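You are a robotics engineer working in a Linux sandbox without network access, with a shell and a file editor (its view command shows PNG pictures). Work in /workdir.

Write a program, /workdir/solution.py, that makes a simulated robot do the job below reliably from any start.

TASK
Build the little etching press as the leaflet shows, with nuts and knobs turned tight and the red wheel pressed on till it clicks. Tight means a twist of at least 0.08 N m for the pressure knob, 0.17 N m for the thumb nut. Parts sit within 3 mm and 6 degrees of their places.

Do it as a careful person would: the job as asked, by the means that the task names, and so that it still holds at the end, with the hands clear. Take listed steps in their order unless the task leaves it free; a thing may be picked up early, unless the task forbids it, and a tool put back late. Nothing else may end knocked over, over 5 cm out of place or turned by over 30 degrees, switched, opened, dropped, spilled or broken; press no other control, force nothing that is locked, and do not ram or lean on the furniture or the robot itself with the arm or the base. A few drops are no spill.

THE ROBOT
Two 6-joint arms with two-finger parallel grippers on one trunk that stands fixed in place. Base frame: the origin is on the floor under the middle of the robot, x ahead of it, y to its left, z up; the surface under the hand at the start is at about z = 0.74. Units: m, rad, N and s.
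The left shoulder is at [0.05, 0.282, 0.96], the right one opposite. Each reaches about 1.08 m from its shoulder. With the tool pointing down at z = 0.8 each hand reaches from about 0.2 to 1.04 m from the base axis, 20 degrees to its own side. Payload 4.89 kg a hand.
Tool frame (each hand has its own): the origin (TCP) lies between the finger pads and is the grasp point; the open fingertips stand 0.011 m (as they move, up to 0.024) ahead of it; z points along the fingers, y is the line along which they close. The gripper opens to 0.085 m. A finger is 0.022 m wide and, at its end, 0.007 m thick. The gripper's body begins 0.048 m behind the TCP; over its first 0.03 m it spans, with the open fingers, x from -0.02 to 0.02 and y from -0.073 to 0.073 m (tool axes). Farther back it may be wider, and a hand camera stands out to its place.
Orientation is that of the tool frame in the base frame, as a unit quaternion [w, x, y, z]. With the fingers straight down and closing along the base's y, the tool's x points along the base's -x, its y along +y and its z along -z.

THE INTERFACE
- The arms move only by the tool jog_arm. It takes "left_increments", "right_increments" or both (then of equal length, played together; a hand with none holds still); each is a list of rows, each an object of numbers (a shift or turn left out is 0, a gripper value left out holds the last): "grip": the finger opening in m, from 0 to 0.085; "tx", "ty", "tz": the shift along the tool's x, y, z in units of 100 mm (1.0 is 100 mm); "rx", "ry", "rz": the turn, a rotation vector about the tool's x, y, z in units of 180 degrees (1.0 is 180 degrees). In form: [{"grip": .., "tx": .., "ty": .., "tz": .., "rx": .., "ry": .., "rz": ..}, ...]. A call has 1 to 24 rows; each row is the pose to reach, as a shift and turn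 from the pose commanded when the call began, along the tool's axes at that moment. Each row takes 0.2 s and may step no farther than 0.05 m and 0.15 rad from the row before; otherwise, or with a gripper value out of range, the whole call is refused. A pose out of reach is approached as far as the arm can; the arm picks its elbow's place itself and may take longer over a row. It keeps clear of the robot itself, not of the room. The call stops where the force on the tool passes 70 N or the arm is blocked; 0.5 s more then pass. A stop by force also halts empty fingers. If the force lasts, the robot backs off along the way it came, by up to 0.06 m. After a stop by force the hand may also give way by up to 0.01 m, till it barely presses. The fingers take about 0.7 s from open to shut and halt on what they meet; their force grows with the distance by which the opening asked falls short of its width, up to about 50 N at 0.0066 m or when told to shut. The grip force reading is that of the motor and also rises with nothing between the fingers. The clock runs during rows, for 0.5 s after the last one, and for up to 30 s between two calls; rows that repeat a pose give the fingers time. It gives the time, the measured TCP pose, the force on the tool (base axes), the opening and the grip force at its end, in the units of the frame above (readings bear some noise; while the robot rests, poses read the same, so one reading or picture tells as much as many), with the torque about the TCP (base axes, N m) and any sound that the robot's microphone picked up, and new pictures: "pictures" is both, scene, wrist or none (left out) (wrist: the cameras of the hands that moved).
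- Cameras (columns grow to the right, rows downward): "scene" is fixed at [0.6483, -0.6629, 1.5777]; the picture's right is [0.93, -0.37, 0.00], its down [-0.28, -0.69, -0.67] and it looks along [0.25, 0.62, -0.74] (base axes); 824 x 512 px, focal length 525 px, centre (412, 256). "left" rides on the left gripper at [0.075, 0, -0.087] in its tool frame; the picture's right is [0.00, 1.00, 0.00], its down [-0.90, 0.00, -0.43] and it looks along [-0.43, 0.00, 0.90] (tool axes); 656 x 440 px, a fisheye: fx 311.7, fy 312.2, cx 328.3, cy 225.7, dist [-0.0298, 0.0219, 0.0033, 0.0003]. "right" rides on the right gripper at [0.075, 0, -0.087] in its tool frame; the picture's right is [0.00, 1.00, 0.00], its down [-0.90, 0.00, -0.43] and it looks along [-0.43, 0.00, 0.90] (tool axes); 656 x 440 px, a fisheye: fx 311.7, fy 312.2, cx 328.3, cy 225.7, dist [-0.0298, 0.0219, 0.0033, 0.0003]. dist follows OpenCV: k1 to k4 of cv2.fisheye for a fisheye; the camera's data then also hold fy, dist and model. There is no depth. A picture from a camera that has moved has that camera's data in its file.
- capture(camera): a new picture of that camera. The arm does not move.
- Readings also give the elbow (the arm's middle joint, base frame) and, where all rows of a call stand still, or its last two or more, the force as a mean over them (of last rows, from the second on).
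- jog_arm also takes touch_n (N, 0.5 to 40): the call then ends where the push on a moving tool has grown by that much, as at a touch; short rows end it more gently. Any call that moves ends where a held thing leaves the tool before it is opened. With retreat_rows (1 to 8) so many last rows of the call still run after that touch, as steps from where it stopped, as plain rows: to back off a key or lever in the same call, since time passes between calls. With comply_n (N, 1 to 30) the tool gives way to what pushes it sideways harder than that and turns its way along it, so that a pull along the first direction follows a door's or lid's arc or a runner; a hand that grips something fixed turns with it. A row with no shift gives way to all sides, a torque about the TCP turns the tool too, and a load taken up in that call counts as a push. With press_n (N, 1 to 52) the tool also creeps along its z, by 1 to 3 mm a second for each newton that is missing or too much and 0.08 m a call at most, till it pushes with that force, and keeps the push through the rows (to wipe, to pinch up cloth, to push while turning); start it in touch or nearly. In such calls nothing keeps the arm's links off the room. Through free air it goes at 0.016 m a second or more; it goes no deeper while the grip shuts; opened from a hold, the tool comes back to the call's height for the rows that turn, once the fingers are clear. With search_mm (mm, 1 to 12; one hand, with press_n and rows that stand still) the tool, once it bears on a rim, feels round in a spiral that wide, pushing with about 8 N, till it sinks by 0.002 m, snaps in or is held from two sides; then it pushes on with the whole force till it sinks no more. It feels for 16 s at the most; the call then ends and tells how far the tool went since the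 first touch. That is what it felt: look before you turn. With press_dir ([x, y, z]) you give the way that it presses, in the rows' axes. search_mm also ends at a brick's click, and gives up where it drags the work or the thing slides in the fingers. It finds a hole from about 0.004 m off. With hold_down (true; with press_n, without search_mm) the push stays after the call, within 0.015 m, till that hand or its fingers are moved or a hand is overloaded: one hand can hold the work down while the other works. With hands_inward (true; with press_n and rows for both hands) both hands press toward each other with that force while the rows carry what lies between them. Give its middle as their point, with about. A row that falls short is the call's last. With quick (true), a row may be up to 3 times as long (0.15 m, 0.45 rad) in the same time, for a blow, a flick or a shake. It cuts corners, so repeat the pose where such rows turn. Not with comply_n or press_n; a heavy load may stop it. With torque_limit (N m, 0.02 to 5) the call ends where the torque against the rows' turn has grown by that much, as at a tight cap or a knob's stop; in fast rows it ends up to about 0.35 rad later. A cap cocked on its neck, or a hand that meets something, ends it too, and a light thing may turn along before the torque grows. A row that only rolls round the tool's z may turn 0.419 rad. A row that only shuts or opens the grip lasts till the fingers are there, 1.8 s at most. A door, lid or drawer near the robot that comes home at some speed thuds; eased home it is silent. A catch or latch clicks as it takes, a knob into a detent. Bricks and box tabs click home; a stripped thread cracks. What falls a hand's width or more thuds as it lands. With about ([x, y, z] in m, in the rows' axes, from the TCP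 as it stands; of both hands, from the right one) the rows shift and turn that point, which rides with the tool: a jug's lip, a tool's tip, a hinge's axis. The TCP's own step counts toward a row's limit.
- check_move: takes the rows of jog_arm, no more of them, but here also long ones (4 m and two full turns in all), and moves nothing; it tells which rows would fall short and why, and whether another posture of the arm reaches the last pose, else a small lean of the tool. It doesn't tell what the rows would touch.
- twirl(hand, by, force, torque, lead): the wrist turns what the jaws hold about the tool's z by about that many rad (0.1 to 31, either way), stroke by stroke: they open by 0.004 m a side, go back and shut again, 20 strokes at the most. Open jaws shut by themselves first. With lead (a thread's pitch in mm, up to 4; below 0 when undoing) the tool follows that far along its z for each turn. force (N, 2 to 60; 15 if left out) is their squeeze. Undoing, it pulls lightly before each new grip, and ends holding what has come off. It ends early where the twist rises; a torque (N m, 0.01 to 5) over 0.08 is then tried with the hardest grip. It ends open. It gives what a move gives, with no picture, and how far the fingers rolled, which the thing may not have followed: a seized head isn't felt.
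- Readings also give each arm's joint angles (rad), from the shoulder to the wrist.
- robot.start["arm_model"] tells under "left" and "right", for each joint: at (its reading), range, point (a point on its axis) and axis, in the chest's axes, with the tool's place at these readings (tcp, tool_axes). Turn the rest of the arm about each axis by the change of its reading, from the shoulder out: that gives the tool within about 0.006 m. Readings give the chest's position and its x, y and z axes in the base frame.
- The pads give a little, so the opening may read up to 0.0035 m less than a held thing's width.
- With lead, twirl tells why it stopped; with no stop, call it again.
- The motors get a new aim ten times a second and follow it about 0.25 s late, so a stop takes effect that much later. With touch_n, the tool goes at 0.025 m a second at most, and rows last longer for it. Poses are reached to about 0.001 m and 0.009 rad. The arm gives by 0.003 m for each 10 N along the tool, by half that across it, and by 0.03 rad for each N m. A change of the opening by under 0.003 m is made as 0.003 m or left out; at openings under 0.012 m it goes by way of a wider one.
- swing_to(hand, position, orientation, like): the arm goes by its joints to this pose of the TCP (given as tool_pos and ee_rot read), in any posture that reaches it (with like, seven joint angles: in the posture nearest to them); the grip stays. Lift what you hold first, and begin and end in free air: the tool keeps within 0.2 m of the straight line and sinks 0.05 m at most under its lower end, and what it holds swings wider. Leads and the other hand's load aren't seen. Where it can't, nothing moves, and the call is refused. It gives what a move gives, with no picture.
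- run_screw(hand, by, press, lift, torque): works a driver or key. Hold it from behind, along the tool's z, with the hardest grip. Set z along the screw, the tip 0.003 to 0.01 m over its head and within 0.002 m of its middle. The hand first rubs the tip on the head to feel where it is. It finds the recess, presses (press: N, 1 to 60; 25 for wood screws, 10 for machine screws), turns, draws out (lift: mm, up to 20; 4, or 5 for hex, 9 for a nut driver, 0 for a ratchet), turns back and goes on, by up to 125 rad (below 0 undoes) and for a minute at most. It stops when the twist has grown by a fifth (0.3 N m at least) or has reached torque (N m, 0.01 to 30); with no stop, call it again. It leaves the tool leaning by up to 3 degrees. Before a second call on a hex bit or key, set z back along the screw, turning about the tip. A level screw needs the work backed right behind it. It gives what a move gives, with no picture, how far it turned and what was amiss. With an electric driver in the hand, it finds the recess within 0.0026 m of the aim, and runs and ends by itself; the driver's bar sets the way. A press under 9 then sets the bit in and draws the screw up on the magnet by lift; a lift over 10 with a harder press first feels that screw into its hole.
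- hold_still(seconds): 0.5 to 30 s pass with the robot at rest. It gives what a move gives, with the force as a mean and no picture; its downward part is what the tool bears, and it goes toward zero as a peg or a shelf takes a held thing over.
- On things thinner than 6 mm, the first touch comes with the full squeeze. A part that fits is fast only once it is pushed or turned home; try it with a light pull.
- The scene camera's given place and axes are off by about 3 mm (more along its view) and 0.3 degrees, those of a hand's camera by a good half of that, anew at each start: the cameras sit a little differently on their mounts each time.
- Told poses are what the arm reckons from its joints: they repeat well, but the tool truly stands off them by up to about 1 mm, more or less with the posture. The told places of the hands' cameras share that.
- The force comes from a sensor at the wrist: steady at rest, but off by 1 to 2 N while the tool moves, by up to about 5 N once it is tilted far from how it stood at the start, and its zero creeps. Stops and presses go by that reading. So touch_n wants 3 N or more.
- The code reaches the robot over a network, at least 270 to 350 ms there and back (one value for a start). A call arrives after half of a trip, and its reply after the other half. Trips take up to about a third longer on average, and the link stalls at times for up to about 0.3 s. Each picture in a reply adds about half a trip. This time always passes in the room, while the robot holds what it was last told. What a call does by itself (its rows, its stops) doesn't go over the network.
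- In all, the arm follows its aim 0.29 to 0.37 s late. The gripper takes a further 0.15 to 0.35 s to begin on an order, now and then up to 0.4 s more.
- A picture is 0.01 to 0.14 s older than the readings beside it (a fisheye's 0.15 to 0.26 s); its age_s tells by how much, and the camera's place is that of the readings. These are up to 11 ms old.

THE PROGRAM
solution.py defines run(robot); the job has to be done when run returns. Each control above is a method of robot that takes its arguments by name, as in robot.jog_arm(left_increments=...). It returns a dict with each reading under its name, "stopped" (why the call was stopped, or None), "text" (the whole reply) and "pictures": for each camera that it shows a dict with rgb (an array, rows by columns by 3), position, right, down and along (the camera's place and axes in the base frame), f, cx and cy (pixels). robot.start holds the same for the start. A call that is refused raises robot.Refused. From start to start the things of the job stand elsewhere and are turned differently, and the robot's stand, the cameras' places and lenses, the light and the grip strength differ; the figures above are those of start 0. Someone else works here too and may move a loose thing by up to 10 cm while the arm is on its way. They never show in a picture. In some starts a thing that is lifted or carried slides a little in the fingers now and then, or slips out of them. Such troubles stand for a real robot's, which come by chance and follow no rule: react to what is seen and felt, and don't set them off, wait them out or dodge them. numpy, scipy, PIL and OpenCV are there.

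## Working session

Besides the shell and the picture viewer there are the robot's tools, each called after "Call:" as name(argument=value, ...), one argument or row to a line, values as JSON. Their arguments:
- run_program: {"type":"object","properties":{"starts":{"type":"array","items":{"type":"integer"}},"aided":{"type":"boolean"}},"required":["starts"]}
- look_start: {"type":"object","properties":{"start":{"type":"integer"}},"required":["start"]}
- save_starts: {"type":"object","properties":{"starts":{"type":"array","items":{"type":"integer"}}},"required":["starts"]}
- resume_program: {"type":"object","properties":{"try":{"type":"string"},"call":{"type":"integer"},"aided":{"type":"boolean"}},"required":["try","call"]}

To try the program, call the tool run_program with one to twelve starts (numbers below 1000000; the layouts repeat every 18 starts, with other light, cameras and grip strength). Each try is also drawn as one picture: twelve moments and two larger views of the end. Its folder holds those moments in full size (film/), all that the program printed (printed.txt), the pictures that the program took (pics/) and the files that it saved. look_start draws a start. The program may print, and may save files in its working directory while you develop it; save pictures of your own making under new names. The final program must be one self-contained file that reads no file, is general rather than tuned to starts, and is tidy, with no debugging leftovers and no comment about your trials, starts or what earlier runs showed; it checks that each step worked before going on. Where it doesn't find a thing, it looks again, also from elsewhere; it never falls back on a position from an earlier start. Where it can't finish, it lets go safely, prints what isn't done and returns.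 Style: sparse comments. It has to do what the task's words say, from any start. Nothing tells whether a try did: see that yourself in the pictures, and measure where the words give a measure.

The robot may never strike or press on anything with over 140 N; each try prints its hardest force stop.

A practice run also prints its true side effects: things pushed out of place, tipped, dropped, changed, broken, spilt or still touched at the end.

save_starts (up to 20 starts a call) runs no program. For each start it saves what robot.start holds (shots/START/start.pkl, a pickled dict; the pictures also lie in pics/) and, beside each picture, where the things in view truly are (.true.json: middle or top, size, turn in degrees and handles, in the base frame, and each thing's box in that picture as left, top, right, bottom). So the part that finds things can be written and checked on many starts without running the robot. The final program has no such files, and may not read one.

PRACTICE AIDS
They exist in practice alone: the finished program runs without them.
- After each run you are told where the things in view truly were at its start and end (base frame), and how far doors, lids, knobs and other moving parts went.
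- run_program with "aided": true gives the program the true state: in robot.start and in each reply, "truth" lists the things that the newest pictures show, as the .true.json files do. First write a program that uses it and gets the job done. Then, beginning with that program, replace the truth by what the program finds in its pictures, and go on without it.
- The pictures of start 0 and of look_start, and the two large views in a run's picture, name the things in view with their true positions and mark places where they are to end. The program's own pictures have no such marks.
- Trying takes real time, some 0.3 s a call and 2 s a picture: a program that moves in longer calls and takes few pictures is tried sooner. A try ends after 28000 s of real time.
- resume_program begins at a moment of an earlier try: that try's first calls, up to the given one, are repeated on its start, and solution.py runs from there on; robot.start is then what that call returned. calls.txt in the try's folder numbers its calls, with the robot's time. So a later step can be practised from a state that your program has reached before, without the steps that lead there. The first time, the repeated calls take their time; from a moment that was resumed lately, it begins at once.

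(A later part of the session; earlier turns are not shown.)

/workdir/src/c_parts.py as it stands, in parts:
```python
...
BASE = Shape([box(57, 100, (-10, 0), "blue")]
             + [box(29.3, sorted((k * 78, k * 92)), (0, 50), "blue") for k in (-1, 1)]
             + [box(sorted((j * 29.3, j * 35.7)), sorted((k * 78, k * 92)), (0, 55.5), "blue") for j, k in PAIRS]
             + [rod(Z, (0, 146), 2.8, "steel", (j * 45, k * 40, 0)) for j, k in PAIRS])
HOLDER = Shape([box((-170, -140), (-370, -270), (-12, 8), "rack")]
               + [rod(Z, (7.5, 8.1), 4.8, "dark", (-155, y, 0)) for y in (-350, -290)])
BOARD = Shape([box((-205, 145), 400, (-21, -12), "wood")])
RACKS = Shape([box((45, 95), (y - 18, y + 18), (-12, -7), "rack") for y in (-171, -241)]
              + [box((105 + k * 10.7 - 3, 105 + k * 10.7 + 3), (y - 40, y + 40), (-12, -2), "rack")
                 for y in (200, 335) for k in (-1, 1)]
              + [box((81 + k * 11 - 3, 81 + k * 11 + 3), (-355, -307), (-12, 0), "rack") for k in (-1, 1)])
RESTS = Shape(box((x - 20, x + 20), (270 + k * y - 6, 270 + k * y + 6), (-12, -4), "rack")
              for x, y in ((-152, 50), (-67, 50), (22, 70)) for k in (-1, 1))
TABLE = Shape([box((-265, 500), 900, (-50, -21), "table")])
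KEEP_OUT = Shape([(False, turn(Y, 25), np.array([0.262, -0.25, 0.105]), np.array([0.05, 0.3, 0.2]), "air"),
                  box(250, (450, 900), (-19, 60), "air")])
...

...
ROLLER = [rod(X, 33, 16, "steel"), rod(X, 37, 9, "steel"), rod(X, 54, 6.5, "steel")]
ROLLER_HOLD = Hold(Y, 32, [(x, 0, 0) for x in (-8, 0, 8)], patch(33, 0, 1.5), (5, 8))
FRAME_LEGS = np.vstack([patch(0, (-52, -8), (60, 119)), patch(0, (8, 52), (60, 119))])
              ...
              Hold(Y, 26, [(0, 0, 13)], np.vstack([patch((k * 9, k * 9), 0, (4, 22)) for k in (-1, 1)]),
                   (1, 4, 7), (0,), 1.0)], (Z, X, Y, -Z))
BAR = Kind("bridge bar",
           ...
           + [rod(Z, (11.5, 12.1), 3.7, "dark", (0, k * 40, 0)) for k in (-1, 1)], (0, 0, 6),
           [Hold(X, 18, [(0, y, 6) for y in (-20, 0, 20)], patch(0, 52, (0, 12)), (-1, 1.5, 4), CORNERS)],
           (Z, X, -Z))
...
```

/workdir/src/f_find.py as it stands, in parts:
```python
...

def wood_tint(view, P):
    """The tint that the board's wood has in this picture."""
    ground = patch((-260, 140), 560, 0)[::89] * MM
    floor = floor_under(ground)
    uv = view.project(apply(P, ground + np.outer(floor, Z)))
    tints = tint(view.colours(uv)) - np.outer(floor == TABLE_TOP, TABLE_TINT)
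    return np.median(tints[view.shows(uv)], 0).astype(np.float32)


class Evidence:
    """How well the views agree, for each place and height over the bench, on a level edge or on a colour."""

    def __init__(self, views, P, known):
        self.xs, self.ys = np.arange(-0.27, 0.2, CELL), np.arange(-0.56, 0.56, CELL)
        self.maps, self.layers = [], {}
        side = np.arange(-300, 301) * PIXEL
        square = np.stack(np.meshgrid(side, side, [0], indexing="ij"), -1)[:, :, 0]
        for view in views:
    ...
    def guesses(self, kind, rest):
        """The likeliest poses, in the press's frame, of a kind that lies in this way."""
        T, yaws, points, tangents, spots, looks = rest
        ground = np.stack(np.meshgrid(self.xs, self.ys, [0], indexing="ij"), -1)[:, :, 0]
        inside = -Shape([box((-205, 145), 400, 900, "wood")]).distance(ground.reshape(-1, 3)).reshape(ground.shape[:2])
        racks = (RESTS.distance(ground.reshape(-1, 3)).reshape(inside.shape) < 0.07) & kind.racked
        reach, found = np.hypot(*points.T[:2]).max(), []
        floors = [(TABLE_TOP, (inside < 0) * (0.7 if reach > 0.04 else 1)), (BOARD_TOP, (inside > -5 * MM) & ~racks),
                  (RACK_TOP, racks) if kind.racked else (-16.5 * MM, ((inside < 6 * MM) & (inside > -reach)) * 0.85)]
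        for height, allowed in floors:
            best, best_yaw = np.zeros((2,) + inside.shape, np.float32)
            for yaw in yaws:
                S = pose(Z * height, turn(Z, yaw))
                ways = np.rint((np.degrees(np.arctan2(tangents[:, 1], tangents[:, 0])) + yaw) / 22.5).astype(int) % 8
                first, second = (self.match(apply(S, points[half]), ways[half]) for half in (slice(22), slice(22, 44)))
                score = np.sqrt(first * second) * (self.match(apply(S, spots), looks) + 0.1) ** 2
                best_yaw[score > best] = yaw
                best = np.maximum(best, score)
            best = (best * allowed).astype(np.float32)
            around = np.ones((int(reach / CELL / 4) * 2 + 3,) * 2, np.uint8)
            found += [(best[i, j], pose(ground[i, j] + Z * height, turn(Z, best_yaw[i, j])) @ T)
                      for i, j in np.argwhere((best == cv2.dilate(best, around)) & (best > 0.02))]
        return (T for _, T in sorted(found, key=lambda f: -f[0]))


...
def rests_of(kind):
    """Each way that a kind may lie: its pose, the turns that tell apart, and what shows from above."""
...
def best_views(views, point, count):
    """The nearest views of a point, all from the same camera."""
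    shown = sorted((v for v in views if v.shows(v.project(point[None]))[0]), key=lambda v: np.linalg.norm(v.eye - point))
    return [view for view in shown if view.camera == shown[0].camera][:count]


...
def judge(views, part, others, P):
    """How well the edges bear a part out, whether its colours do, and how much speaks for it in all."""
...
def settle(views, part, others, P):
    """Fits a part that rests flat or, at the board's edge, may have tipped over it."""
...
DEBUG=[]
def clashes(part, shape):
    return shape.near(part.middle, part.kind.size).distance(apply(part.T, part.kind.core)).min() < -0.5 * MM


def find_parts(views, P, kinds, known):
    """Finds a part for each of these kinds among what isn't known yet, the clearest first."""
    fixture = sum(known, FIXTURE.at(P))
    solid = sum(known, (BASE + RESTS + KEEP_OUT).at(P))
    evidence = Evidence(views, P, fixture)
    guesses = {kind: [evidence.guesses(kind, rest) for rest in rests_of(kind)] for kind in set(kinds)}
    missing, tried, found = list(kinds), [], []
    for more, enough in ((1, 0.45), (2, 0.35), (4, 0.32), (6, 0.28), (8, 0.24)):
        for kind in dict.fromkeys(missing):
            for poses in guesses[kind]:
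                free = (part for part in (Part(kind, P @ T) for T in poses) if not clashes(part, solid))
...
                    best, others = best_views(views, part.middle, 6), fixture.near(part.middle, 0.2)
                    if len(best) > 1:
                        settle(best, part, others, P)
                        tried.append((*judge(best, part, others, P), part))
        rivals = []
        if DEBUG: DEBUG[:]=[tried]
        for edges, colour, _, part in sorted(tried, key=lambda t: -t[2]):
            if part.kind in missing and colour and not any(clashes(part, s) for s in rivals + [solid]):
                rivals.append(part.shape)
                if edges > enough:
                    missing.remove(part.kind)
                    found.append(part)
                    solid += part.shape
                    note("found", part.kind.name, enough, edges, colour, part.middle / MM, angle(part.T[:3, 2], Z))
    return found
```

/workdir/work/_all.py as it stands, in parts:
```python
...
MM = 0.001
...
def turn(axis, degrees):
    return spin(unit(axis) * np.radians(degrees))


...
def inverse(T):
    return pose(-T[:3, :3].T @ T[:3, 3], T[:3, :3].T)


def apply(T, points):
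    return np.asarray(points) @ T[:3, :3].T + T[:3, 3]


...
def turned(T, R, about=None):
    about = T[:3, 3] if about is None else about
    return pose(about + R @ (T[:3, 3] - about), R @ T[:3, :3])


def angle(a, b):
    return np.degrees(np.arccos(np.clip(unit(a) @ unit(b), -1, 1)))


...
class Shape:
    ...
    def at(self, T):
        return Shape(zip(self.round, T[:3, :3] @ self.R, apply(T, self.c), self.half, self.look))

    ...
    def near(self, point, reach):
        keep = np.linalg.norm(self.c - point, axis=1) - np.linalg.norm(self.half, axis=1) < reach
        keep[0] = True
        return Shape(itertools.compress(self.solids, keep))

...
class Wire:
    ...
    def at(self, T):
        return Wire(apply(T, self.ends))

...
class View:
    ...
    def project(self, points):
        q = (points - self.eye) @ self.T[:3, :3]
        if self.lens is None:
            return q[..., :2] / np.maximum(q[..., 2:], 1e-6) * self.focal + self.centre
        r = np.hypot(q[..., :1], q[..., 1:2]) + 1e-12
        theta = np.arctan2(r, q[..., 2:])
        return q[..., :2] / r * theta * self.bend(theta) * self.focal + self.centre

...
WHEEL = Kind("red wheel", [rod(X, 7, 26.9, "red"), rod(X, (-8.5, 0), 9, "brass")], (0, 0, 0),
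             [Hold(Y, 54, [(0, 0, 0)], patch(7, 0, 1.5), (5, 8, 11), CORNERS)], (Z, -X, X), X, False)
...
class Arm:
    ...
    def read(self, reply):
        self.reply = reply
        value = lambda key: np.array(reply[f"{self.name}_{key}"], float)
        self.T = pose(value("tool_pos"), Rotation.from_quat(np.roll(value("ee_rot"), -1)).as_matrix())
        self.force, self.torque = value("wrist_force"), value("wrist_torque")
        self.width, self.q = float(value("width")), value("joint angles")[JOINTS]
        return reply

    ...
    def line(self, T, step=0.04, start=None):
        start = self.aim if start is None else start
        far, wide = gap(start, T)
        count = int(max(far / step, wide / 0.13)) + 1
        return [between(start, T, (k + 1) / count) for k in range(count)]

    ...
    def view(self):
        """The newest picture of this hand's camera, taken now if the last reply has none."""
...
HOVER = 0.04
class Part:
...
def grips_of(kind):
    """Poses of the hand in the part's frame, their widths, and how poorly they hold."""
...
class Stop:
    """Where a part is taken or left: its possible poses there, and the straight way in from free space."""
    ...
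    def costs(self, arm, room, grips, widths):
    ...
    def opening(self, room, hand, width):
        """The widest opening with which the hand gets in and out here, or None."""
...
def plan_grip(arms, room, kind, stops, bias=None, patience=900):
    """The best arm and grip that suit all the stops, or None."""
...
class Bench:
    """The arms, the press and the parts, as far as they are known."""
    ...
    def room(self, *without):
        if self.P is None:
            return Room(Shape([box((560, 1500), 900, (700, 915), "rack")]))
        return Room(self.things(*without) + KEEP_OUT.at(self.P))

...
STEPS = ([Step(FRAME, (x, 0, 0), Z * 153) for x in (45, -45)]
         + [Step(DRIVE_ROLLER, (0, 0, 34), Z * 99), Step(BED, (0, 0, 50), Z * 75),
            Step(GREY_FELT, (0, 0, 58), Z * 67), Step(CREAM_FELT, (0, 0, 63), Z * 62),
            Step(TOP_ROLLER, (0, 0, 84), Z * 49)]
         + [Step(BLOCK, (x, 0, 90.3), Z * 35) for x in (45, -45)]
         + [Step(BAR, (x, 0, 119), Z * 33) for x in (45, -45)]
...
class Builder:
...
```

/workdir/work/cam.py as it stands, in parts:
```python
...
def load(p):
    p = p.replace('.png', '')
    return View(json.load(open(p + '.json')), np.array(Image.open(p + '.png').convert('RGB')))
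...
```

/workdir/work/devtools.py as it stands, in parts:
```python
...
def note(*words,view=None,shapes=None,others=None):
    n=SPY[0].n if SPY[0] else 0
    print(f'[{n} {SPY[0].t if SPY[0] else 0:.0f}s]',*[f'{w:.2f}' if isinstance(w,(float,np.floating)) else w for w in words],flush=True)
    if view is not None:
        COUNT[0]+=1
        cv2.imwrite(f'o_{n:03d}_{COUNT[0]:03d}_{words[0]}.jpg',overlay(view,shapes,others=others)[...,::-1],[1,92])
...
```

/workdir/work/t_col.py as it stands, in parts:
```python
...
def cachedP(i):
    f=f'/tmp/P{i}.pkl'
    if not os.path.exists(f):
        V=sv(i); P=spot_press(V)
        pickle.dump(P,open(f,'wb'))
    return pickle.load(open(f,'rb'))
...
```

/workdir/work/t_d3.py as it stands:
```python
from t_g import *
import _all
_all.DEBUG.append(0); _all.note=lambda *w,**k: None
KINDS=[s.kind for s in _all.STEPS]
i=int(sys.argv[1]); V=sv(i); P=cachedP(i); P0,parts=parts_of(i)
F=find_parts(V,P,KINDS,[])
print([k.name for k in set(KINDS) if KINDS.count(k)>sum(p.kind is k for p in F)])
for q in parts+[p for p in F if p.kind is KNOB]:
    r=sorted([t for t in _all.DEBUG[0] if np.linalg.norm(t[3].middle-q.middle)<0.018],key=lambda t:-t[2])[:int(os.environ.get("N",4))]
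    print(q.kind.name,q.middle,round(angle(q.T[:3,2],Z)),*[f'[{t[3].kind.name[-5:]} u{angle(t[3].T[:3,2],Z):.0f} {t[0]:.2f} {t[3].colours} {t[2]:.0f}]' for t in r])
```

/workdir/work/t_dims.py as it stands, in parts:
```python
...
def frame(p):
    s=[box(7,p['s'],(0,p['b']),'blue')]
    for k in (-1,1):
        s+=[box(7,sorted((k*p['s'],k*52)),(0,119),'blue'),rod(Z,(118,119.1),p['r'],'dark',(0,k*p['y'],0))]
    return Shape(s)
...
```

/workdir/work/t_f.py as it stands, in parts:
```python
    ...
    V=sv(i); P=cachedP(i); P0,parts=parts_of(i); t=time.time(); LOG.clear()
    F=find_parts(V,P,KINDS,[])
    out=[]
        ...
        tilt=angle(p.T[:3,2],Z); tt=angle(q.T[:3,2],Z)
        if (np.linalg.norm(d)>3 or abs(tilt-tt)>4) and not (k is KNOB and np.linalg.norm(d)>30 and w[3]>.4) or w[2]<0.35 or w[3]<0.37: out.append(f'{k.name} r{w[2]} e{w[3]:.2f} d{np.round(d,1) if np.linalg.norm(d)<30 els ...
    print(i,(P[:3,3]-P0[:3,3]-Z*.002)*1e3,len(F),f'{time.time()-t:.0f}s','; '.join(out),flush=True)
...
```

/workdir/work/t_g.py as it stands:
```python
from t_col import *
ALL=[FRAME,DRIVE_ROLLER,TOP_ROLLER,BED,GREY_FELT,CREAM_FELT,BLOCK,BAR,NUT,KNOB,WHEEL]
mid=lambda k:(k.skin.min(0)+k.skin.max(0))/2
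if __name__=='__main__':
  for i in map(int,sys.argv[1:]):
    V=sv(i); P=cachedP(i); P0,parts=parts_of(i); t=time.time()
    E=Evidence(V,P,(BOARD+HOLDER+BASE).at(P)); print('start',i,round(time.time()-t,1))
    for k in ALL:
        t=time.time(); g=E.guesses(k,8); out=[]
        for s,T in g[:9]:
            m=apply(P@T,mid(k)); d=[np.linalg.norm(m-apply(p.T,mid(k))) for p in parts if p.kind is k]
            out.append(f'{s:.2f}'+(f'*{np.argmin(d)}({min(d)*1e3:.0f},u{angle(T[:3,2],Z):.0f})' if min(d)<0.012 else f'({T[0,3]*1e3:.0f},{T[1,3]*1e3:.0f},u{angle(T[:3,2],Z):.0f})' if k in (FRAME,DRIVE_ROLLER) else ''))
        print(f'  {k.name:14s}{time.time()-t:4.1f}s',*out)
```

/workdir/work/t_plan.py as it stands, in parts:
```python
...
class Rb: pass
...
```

```bash
cd /workdir/work
cat > t_pl.py <<'E'
from t_g import *
import _all
from t_plan import Rb
KN={k.name:k for k in ALL}
def setup(i):
    rb=Rb(); rb.start=pickle.load(open(f'/workdir/shots/{i%18}/start.pkl','rb')); b=Bench(rb); b.P=b.B=cachedP(i)
    b.parts=[Part(KN[n],T) for n,T in pickle.load(open(f'/tmp/F{i}.pkl','rb'))]; return b
if __name__=='__main__':
  for i in map(int,sys.argv[1:]):
    b=setup(i); B=Builder(b); line=[]
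    for st in _all.STEPS:
        part=[p for p in b.parts if p.kind is st.kind and not p.built][0]; t=time.time()
        plan=B.plan(part,st)
        if plan is None:
            one=plan_grip(b.arms,b.room(part),part.kind,[Stop(part.T@part.kind.alike,Z*HOVER,(0.016,0.008))])
            line.append(f'{st.kind.name} u{angle(part.T[:3,2],Z):.0f} {apply(inverse(b.P),part.middle)*1e3}: NONE pick={one is not None} ({time.time()-t:.0f}s)')
        elif plan.cost>8 or time.time()-t>5: line.append(f'{st.kind.name} u{angle(part.T[:3,2],Z):.0f}: c{plan.cost:.1f} lean {angle((plan.poses[0]@plan.grip)[:3,2],-Z):.0f}/{angle((plan.poses[1]@plan.grip)[:3,2],-Z):.0f} ({time.time()-t:.0f}s)')
        part.T=b.P@st.seat; part.built=True
    print(i,b.P[1,3].round(2),'; '.join(line),flush=True)
E
export OMP_NUM_THREADS=1 OPENBLAS_NUM_THREADS=1; timeout 560 python3 t_pl.py 21 22 23 25 26 27 0 1 2 & (sleep 2; timeout 560 python3 t_pl.py 28 30 31 32 34 35 6 11 >/tmp/b); wait; cat /tmp/b
```

```text
21 0.11 drive roller u0 [  70.49 -170.71    3.98]: NONE pick=True (5s); press bed u0: c2.9 lean 15/15 (5s); bearing block u90 [-228.61 -147.82  -10.68]: NONE pick=True (0s); red wheel u0 [  81.84 -330.59   14.75]: NONE pick=True (1s)
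22 0.06 red wheel u0 [  81.32 -331.35   14.76]: NONE pick=True (1s)
23 -0.04 
25 0.06 red wheel u0 [  81.02 -330.5    14.75]: NONE pick=True (2s)
26 0.11 drive roller u0 [  70.36 -170.84    4.05]: NONE pick=True (3s); bearing block u0 [-86.05   4.87  -0.11]: NONE pick=False (8s); red wheel u0 [  81.71 -331.2    14.93]: NONE pick=True (2s)
27 0.11 drive roller u0 [  69.9  -170.27    4.15]: NONE pick=True (5s); press bed u0: c2.9 lean 15/15 (5s); bearing block u90 [-237.98   -0.53  -10.58]: NONE pick=True (0s); bridge bar u0 [-129.79 -310.84   -5.92]: NONE pick=False (0s)
0 0.06 red wheel u0 [  81.18 -331.14   14.89]: NONE pick=True (1s)
1 -0.04 
2 0.06 press bed u0: c3.0 lean 15/15 (6s); pressure knob u72 [-195.74 -283.     -2.39]: NONE pick=True (2s)
28 0.01 red wheel u0 [  81.15 -331.37   14.84]: NONE pick=True (2s)
30 -0.04 
31 0.11 drive roller u0 [  69.02 -172.15    4.09]: NONE pick=True (5s); red wheel u0 [  80.05 -331.71   14.75]: NONE pick=True (1s)
32 0.11 drive roller u0 [  70.05 -171.39    4.08]: NONE pick=True (4s); red wheel u0 [  81.35 -331.32   14.9 ]: NONE pick=True (1s)
34 -0.04 
35 0.01 red wheel u0 [  80.27 -331.17   14.7 ]: NONE pick=True (2s)
6 0.11 drive roller u0 [  70.25 -171.17    4.04]: NONE pick=True (4s); red wheel u0 [  81.26 -330.9    14.83]: NONE pick=True (1s)
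11 -0.04 bearing block u90 [-231.64  -15.7   -10.47]: NONE pick=True (0s)
```

```bash
cd /workdir/work; cat > t_w.py <<'E'
from t_pl import *
i=int(sys.argv[1]); b=setup(i)
for st in _all.STEPS[:17]:
    part=[p for p in b.parts if p.kind is st.kind and not p.built][0]; part.T=b.P@st.seat; part.built=True
st=_all.STEPS[17]; part=[p for p in b.parts if p.kind is WHEEL][0]; room=b.room(part); print(part.T[:3,0])
G,W,C=grips_of(WHEEL); lean=np.degrees(np.arctan2(G[:,0,2],-G[:,2,2])).round()
for name,stop in (('pick',Stop(part.T@WHEEL.alike,Z*HOVER,(0.016,0.008))),('seat',Stop(b.P@st.seat@WHEEL.alike,st.way,(0.007,0.004)))):
  for arm in b.arms:
    hands,cost=stop.costs(arm,room,G,W); ok={}
    for g in range(len(G)):
        if abs(lean[g])>80: continue
        for k in np.argsort(cost[g])[:3]:
            if np.isfinite(cost[g,k]) and stop.opening(room,hands[g,k],W[g]): ok.setdefault((lean[g],g%2),[]).append(g//2%9); break
    print(name,arm.name,{k:len(v) for k,v in sorted(ok.items())})
E
python3 t_w.py 22 | sed 's/np.float64//g'
```

```text
Traceback (most recent call last):
  File "/workdir/work/t_w.py", line 3, in <module>
    for st in _all.STEPS[:17]:
              ^^^^
NameError: name '_all' is not defined. Did you mean: 'all'?
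```

```bash
cd /workdir/work; sed -i '1a import _all' t_w.py; python3 t_w.py 22 | sed 's/np.float64//g'; grep -a plan ../runs/016_start0/printed.txt
```

```text
[-1.   -0.01 -0.  ]
pick left {}
pick right {((-60.0), 0): 4, ((-52.0), 0): 1, ((-52.0), 1): 6, ((-45.0), 0): 1, ((-45.0), 1): 9, ((-38.0), 0): 1, ((-38.0), 1): 9, ((-30.0), 1): 9, ((-22.0), 1): 9, ((-15.0), 1): 9, ((-8.0), 1): 9, ((0.0), 1): 9, ((8.0), 1): 4}
seat left {((30.0), 0): 1, ((38.0), 0): 1, ((45.0), 0): 1, ((45.0), 1): 1, ((52.0), 0): 1, ((52.0), 1): 1, ((60.0), 1): 1, ((75.0), 1): 2}
seat right {((30.0), 0): 1, ((38.0), 0): 1, ((45.0), 0): 1, ((45.0), 1): 1, ((52.0), 0): 1, ((52.0), 1): 1, ((60.0), 1): 1, ((75.0), 1): 2}
[321 970s] plan right [-12.9    0.    10.34] [ 0.5   0.   -0.87]
```

```bash
cd /workdir; python3 - <<'E'
p='src/c_parts.py'; s=open(p).read()
s=s.replace("[(x, 0, 0) for x in (-8, 0, 8)]","[(x, 0, 0) for x in (-20, -14, -8, 0, 8)]")
s=s.replace("[(0, y, 6) for y in (-20, 0, 20)]","[(0, y, 6) for y in (-54, -40, -20, 0, 20, 40, 54)]")
s=s.replace("(1, 4, 7), (0,), 1.0)]","(-1, 1, 4, 7), (-4, 0, 4), 1.0)]")
s=s.replace("FIXTURE = TABLE + BOARD + HOLDER + RACKS + RESTS + BASE","FURNITURE = TABLE + BOARD + HOLDER + RACKS + RESTS")
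open(p,'w').write(s)
p='src/f_find.py'; s=open(p).read()
old=s[s.index('def find_parts('):]
s=s.replace(old,'''def find_parts(views, B, kinds, known):
    """Finds a part for each of these kinds beside what is known, the clearest first. B is the board's frame."""
    scenery, solid = known + FURNITURE.at(B), known + (RESTS + KEEP_OUT).at(B)
    evidence = Evidence(views, B, scenery)
    guesses = {kind: [(evidence.guesses(kind, rest), rest[1][-1] > 180) for rest in rests_of(kind)] for kind in set(kinds)}
    missing, tried, found = list(kinds), [], []

    def weigh(part):
        best, others = best_views(views, part.middle, 6), scenery.near(part.middle, 0.2)
        if len(best) < 2:
            return 0.0
        settle(best, part, others, B)
        tried.append((*judge(best, part, others, B), part))
        return tried[-1][0]

    for more, enough in ((1, 0.45), (2, 0.35), (4, 0.3), (6, 0.27), (8, 0.25)):
        for kind in dict.fromkeys(missing):
            for poses, sided in guesses[kind]:
                free = (part for part in (Part(kind, B @ T) for T in poses) if not clashes(part, solid))
                for part in itertools.islice(free, missing.count(kind) + more):
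                    other_way = Part(kind, turned(part.T, turn(Z, 180), part.middle))
                    if weigh(part) > 0.22 and sided:
                        weigh(other_way)
        rivals = []
        if DEBUG: DEBUG[:]=[tried]
        for edges, coloured, _, part in sorted(tried, key=lambda t: -t[2]):
            if part.kind in missing and coloured and not any(clashes(part, shape) for shape in rivals + [solid]):
                rivals.append(part.shape)
                if edges > enough:
                    missing.remove(part.kind)
                    found.append(part)
                    solid += part.shape
                    note("found", part.kind.name, enough, edges, apply(inverse(B), part.middle) / MM, angle(part.T[:3, 2], Z))
    return found
''')
s=s.replace("def wood_tint(view, P)","def wood_tint(view, B)").replace("uv = view.project(apply(P, ground + np.outer(floor, Z)))","uv = view.project(apply(B, ground + np.outer(floor, Z)))")
a=s.index('class Evidence'); b=s.index('def find_parts(')
import re
s=s[:a]+re.sub(r'\bP\b','B',s[a:b]).replace("press's frame","board's frame")+s[b:]
open(p,'w').write(s)
E
cd work; sed -i 's/find_parts(V,P,KINDS,\[\])/find_parts(V,P,KINDS,BASE.at(P))/' t_f.py t_d3.py; sed -i "s/or w\[3\]<0.37: out/or w[3]<0.3 or p.T[:3,0]@q.T[:3,0]<0.99 and k in (WHEEL,DRIVE_ROLLER): out/; s/ or w\[2\]<0.35//" t_f.py
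export OMP_NUM_THREADS=1 OPENBLAS_NUM_THREADS=1 RIV=1; (python3 t_f.py 21 22 23 25 26 27 0 1 2 6 >/tmp/a 2>&1 & (sleep 2; python3 t_f.py 28 30 31 32 34 35 11 9 10 7 >/tmp/b 2>&1) ; wait) > /dev/null 2>&1 &
sleep 5; echo started
```

```text
started
```

```bash
cd /workdir; cat /tmp/a /tmp/b | cut -c1-330; cat work/tail_e.py | head -30; grep -a -E "stroke|standing" runs/014_start0/printed.txt | head -20
```

```text
21 [-0.25 -0.24  0.1 ] 18 48s 
28 [-0.05  0.16 -0.42] 18 56s 
def run(robot):
    b,ex=restore(robot); B=Builder(b); spy=b.robot; spy.n=219
    arm=b.arms[0]; arm.aim=arm.T; part=arm.part
    c=ex['c']; c[2]=ex['z']-0.0005
    at=lambda deg,z: pose([c[0],c[1],z],turn(Z,deg)@DOWN)
    z=c[2]; last=lambda: [l for l in arm.reply['text'].splitlines() if ':' not in l or l.startswith(('stopped','sound','heard'))]
    arm.move(at(0,z+0.02)); arm.move(at(0,z)); a=0; total=0
    for k in range(12):
        path=[at(a,z)]+[at(d,z) for d in np.linspace(a,90,9)[1:]]
        arm.follow(path,0.033); arm.grip(0.019); t0=arm.torque[2]; g=arm.reply['left_finger_force']; w=arm.width
        st=arm.follow([at(d,z-(90-d)/360*0.001) for d in np.linspace(90,-90,10)[1:]],torque_limit=0.1)
        a=np.degrees(rotvec(arm.T[:3,:3]@DOWN.T))[2]; total+=90-a; z-=(90-a)/360*0.001
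        note('stroke',total,'w',w*1e3,g,'z',arm.T[2,3]*1e3,'F',arm.force,'T',t0,arm.torque,last())
        if st: break
    dump(b,'snug',c=c,z=z,a=a)
    arm.follow([at(a,z)]+[at(d,z) for d in np.linspace(a,90,9)[1:]],0.033); a=90
    for grip in (0.019,0.0):
        arm.grip(grip); note('grip',arm.width*1e3,arm.reply['left_finger_force'],arm.torque)
        for d in (2,2,3,3,5,5,10,10,20,20):
            a-=d; arm.move(at(a,z)); note(a,np.degrees(rotvec(arm.T[:3,:3]@DOWN.T))[2],arm.force,arm.torque,last())
    arm.grip(0.04); arm.move(shifted(arm.aim,Z*0.04))
    print(arm.reply.keys())
[266 796s] standing 0.51 [-0.05  1.42  0.01]
[270 807s] stroke 179.98 120.73 26.50 [-1.6 -1.9  0.1] 0.03 None
[273 818s] stroke 360.21 120.10 26.50 [-1.6 -2.2  0.1] 0.03 None
[276 831s] stroke 540.61 119.48 26.50 [-1.7 -2.3 -0.1] 0.03 None
[279 842s] stroke 720.59 118.85 26.50 [-1.1 -2.  -0.3] 0.03 None
[282 854s] stroke 900.72 118.23 26.50 [-1.2 -2.4  0.3] 0.01 None
[285 865s] stroke 1080.70 117.60 26.50 [-1.7 -4.   0.2] 0.02 None
[288 878s] stroke 1260.94 116.98 26.50 [-5.8 -3.   0. ] 0.01 None
[291 890s] stroke 1441.17 116.35 26.50 [-4.5 -0.8 -0.1] 0.03 None
[294 903s] stroke 1621.15 115.73 26.50 [-4.1 -2.7  3.2] -0.00 None
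[297 916s] stroke 1801.38 115.10 26.50 [-4.6 -3.   2.9] 0.00 None
[300 928s] stroke 1981.62 114.47 26.50 [-4.4 -2.8  0. ] 0.01 None
[303 940s] stroke 2147.48 113.90 26.50 [-0.2  0.4  0.7] -0.10 stopped in row 23 (left hand): the torque grew by the amount asked; the commanded pose is now the measured one
```

```bash
cd /workdir; ls; ls src work; wc -l src/*; cat /tmp/a /tmp/b 2>/dev/null | tail -60
```

```text
pics
runs
shots
solution.py
src
start0
work
src:
a_geom.py
b_view.py
c_parts.py
d_arm.py
e_plan.py
f_find.py
g_bench.py
h_build.py
i_screw.py

work:
_all.py
build.py
cam.py
dev.py
devtools.py
kin.py
lib0.py
m.png
m0.png
m1.png
m2.png
mkseed.py
mont.py
seed.pkl
t_cal.py
t_col.py
t_d2.py
t_d3.py
t_d4.py
t_dbg.py
t_dims.py
t_f.py
t_g.py
t_h.py
t_nut.py
t_p2.py
t_pl.py
t_plan.py
t_press.py
t_stroke.py
t_sv.py
t_vol.py
t_w.py
t_z.py
tail_a.py
tail_b.py
tail_c.py
tail_d.py
tail_e.py
tail_f.py
tail_g.py
tail_survey.py
  212 src/a_geom.py
  145 src/b_view.py
  149 src/c_parts.py
  129 src/d_arm.py
  191 src/e_plan.py
  264 src/f_find.py
   47 src/g_bench.py
   97 src/h_build.py
   87 src/i_screw.py
 1321 total
21 [-0.25 -0.24  0.1 ] 18 48s 
22 [-0.95  0.53 -0.95] 18 56s 
28 [-0.05  0.16 -0.42] 18 56s 
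      [(97, 'bearing b', 0), (78, 'bearing b', 179), (36, 'bearing b', 106)]
30 [-0.53  0.46 -0.62] 18 48s 
```

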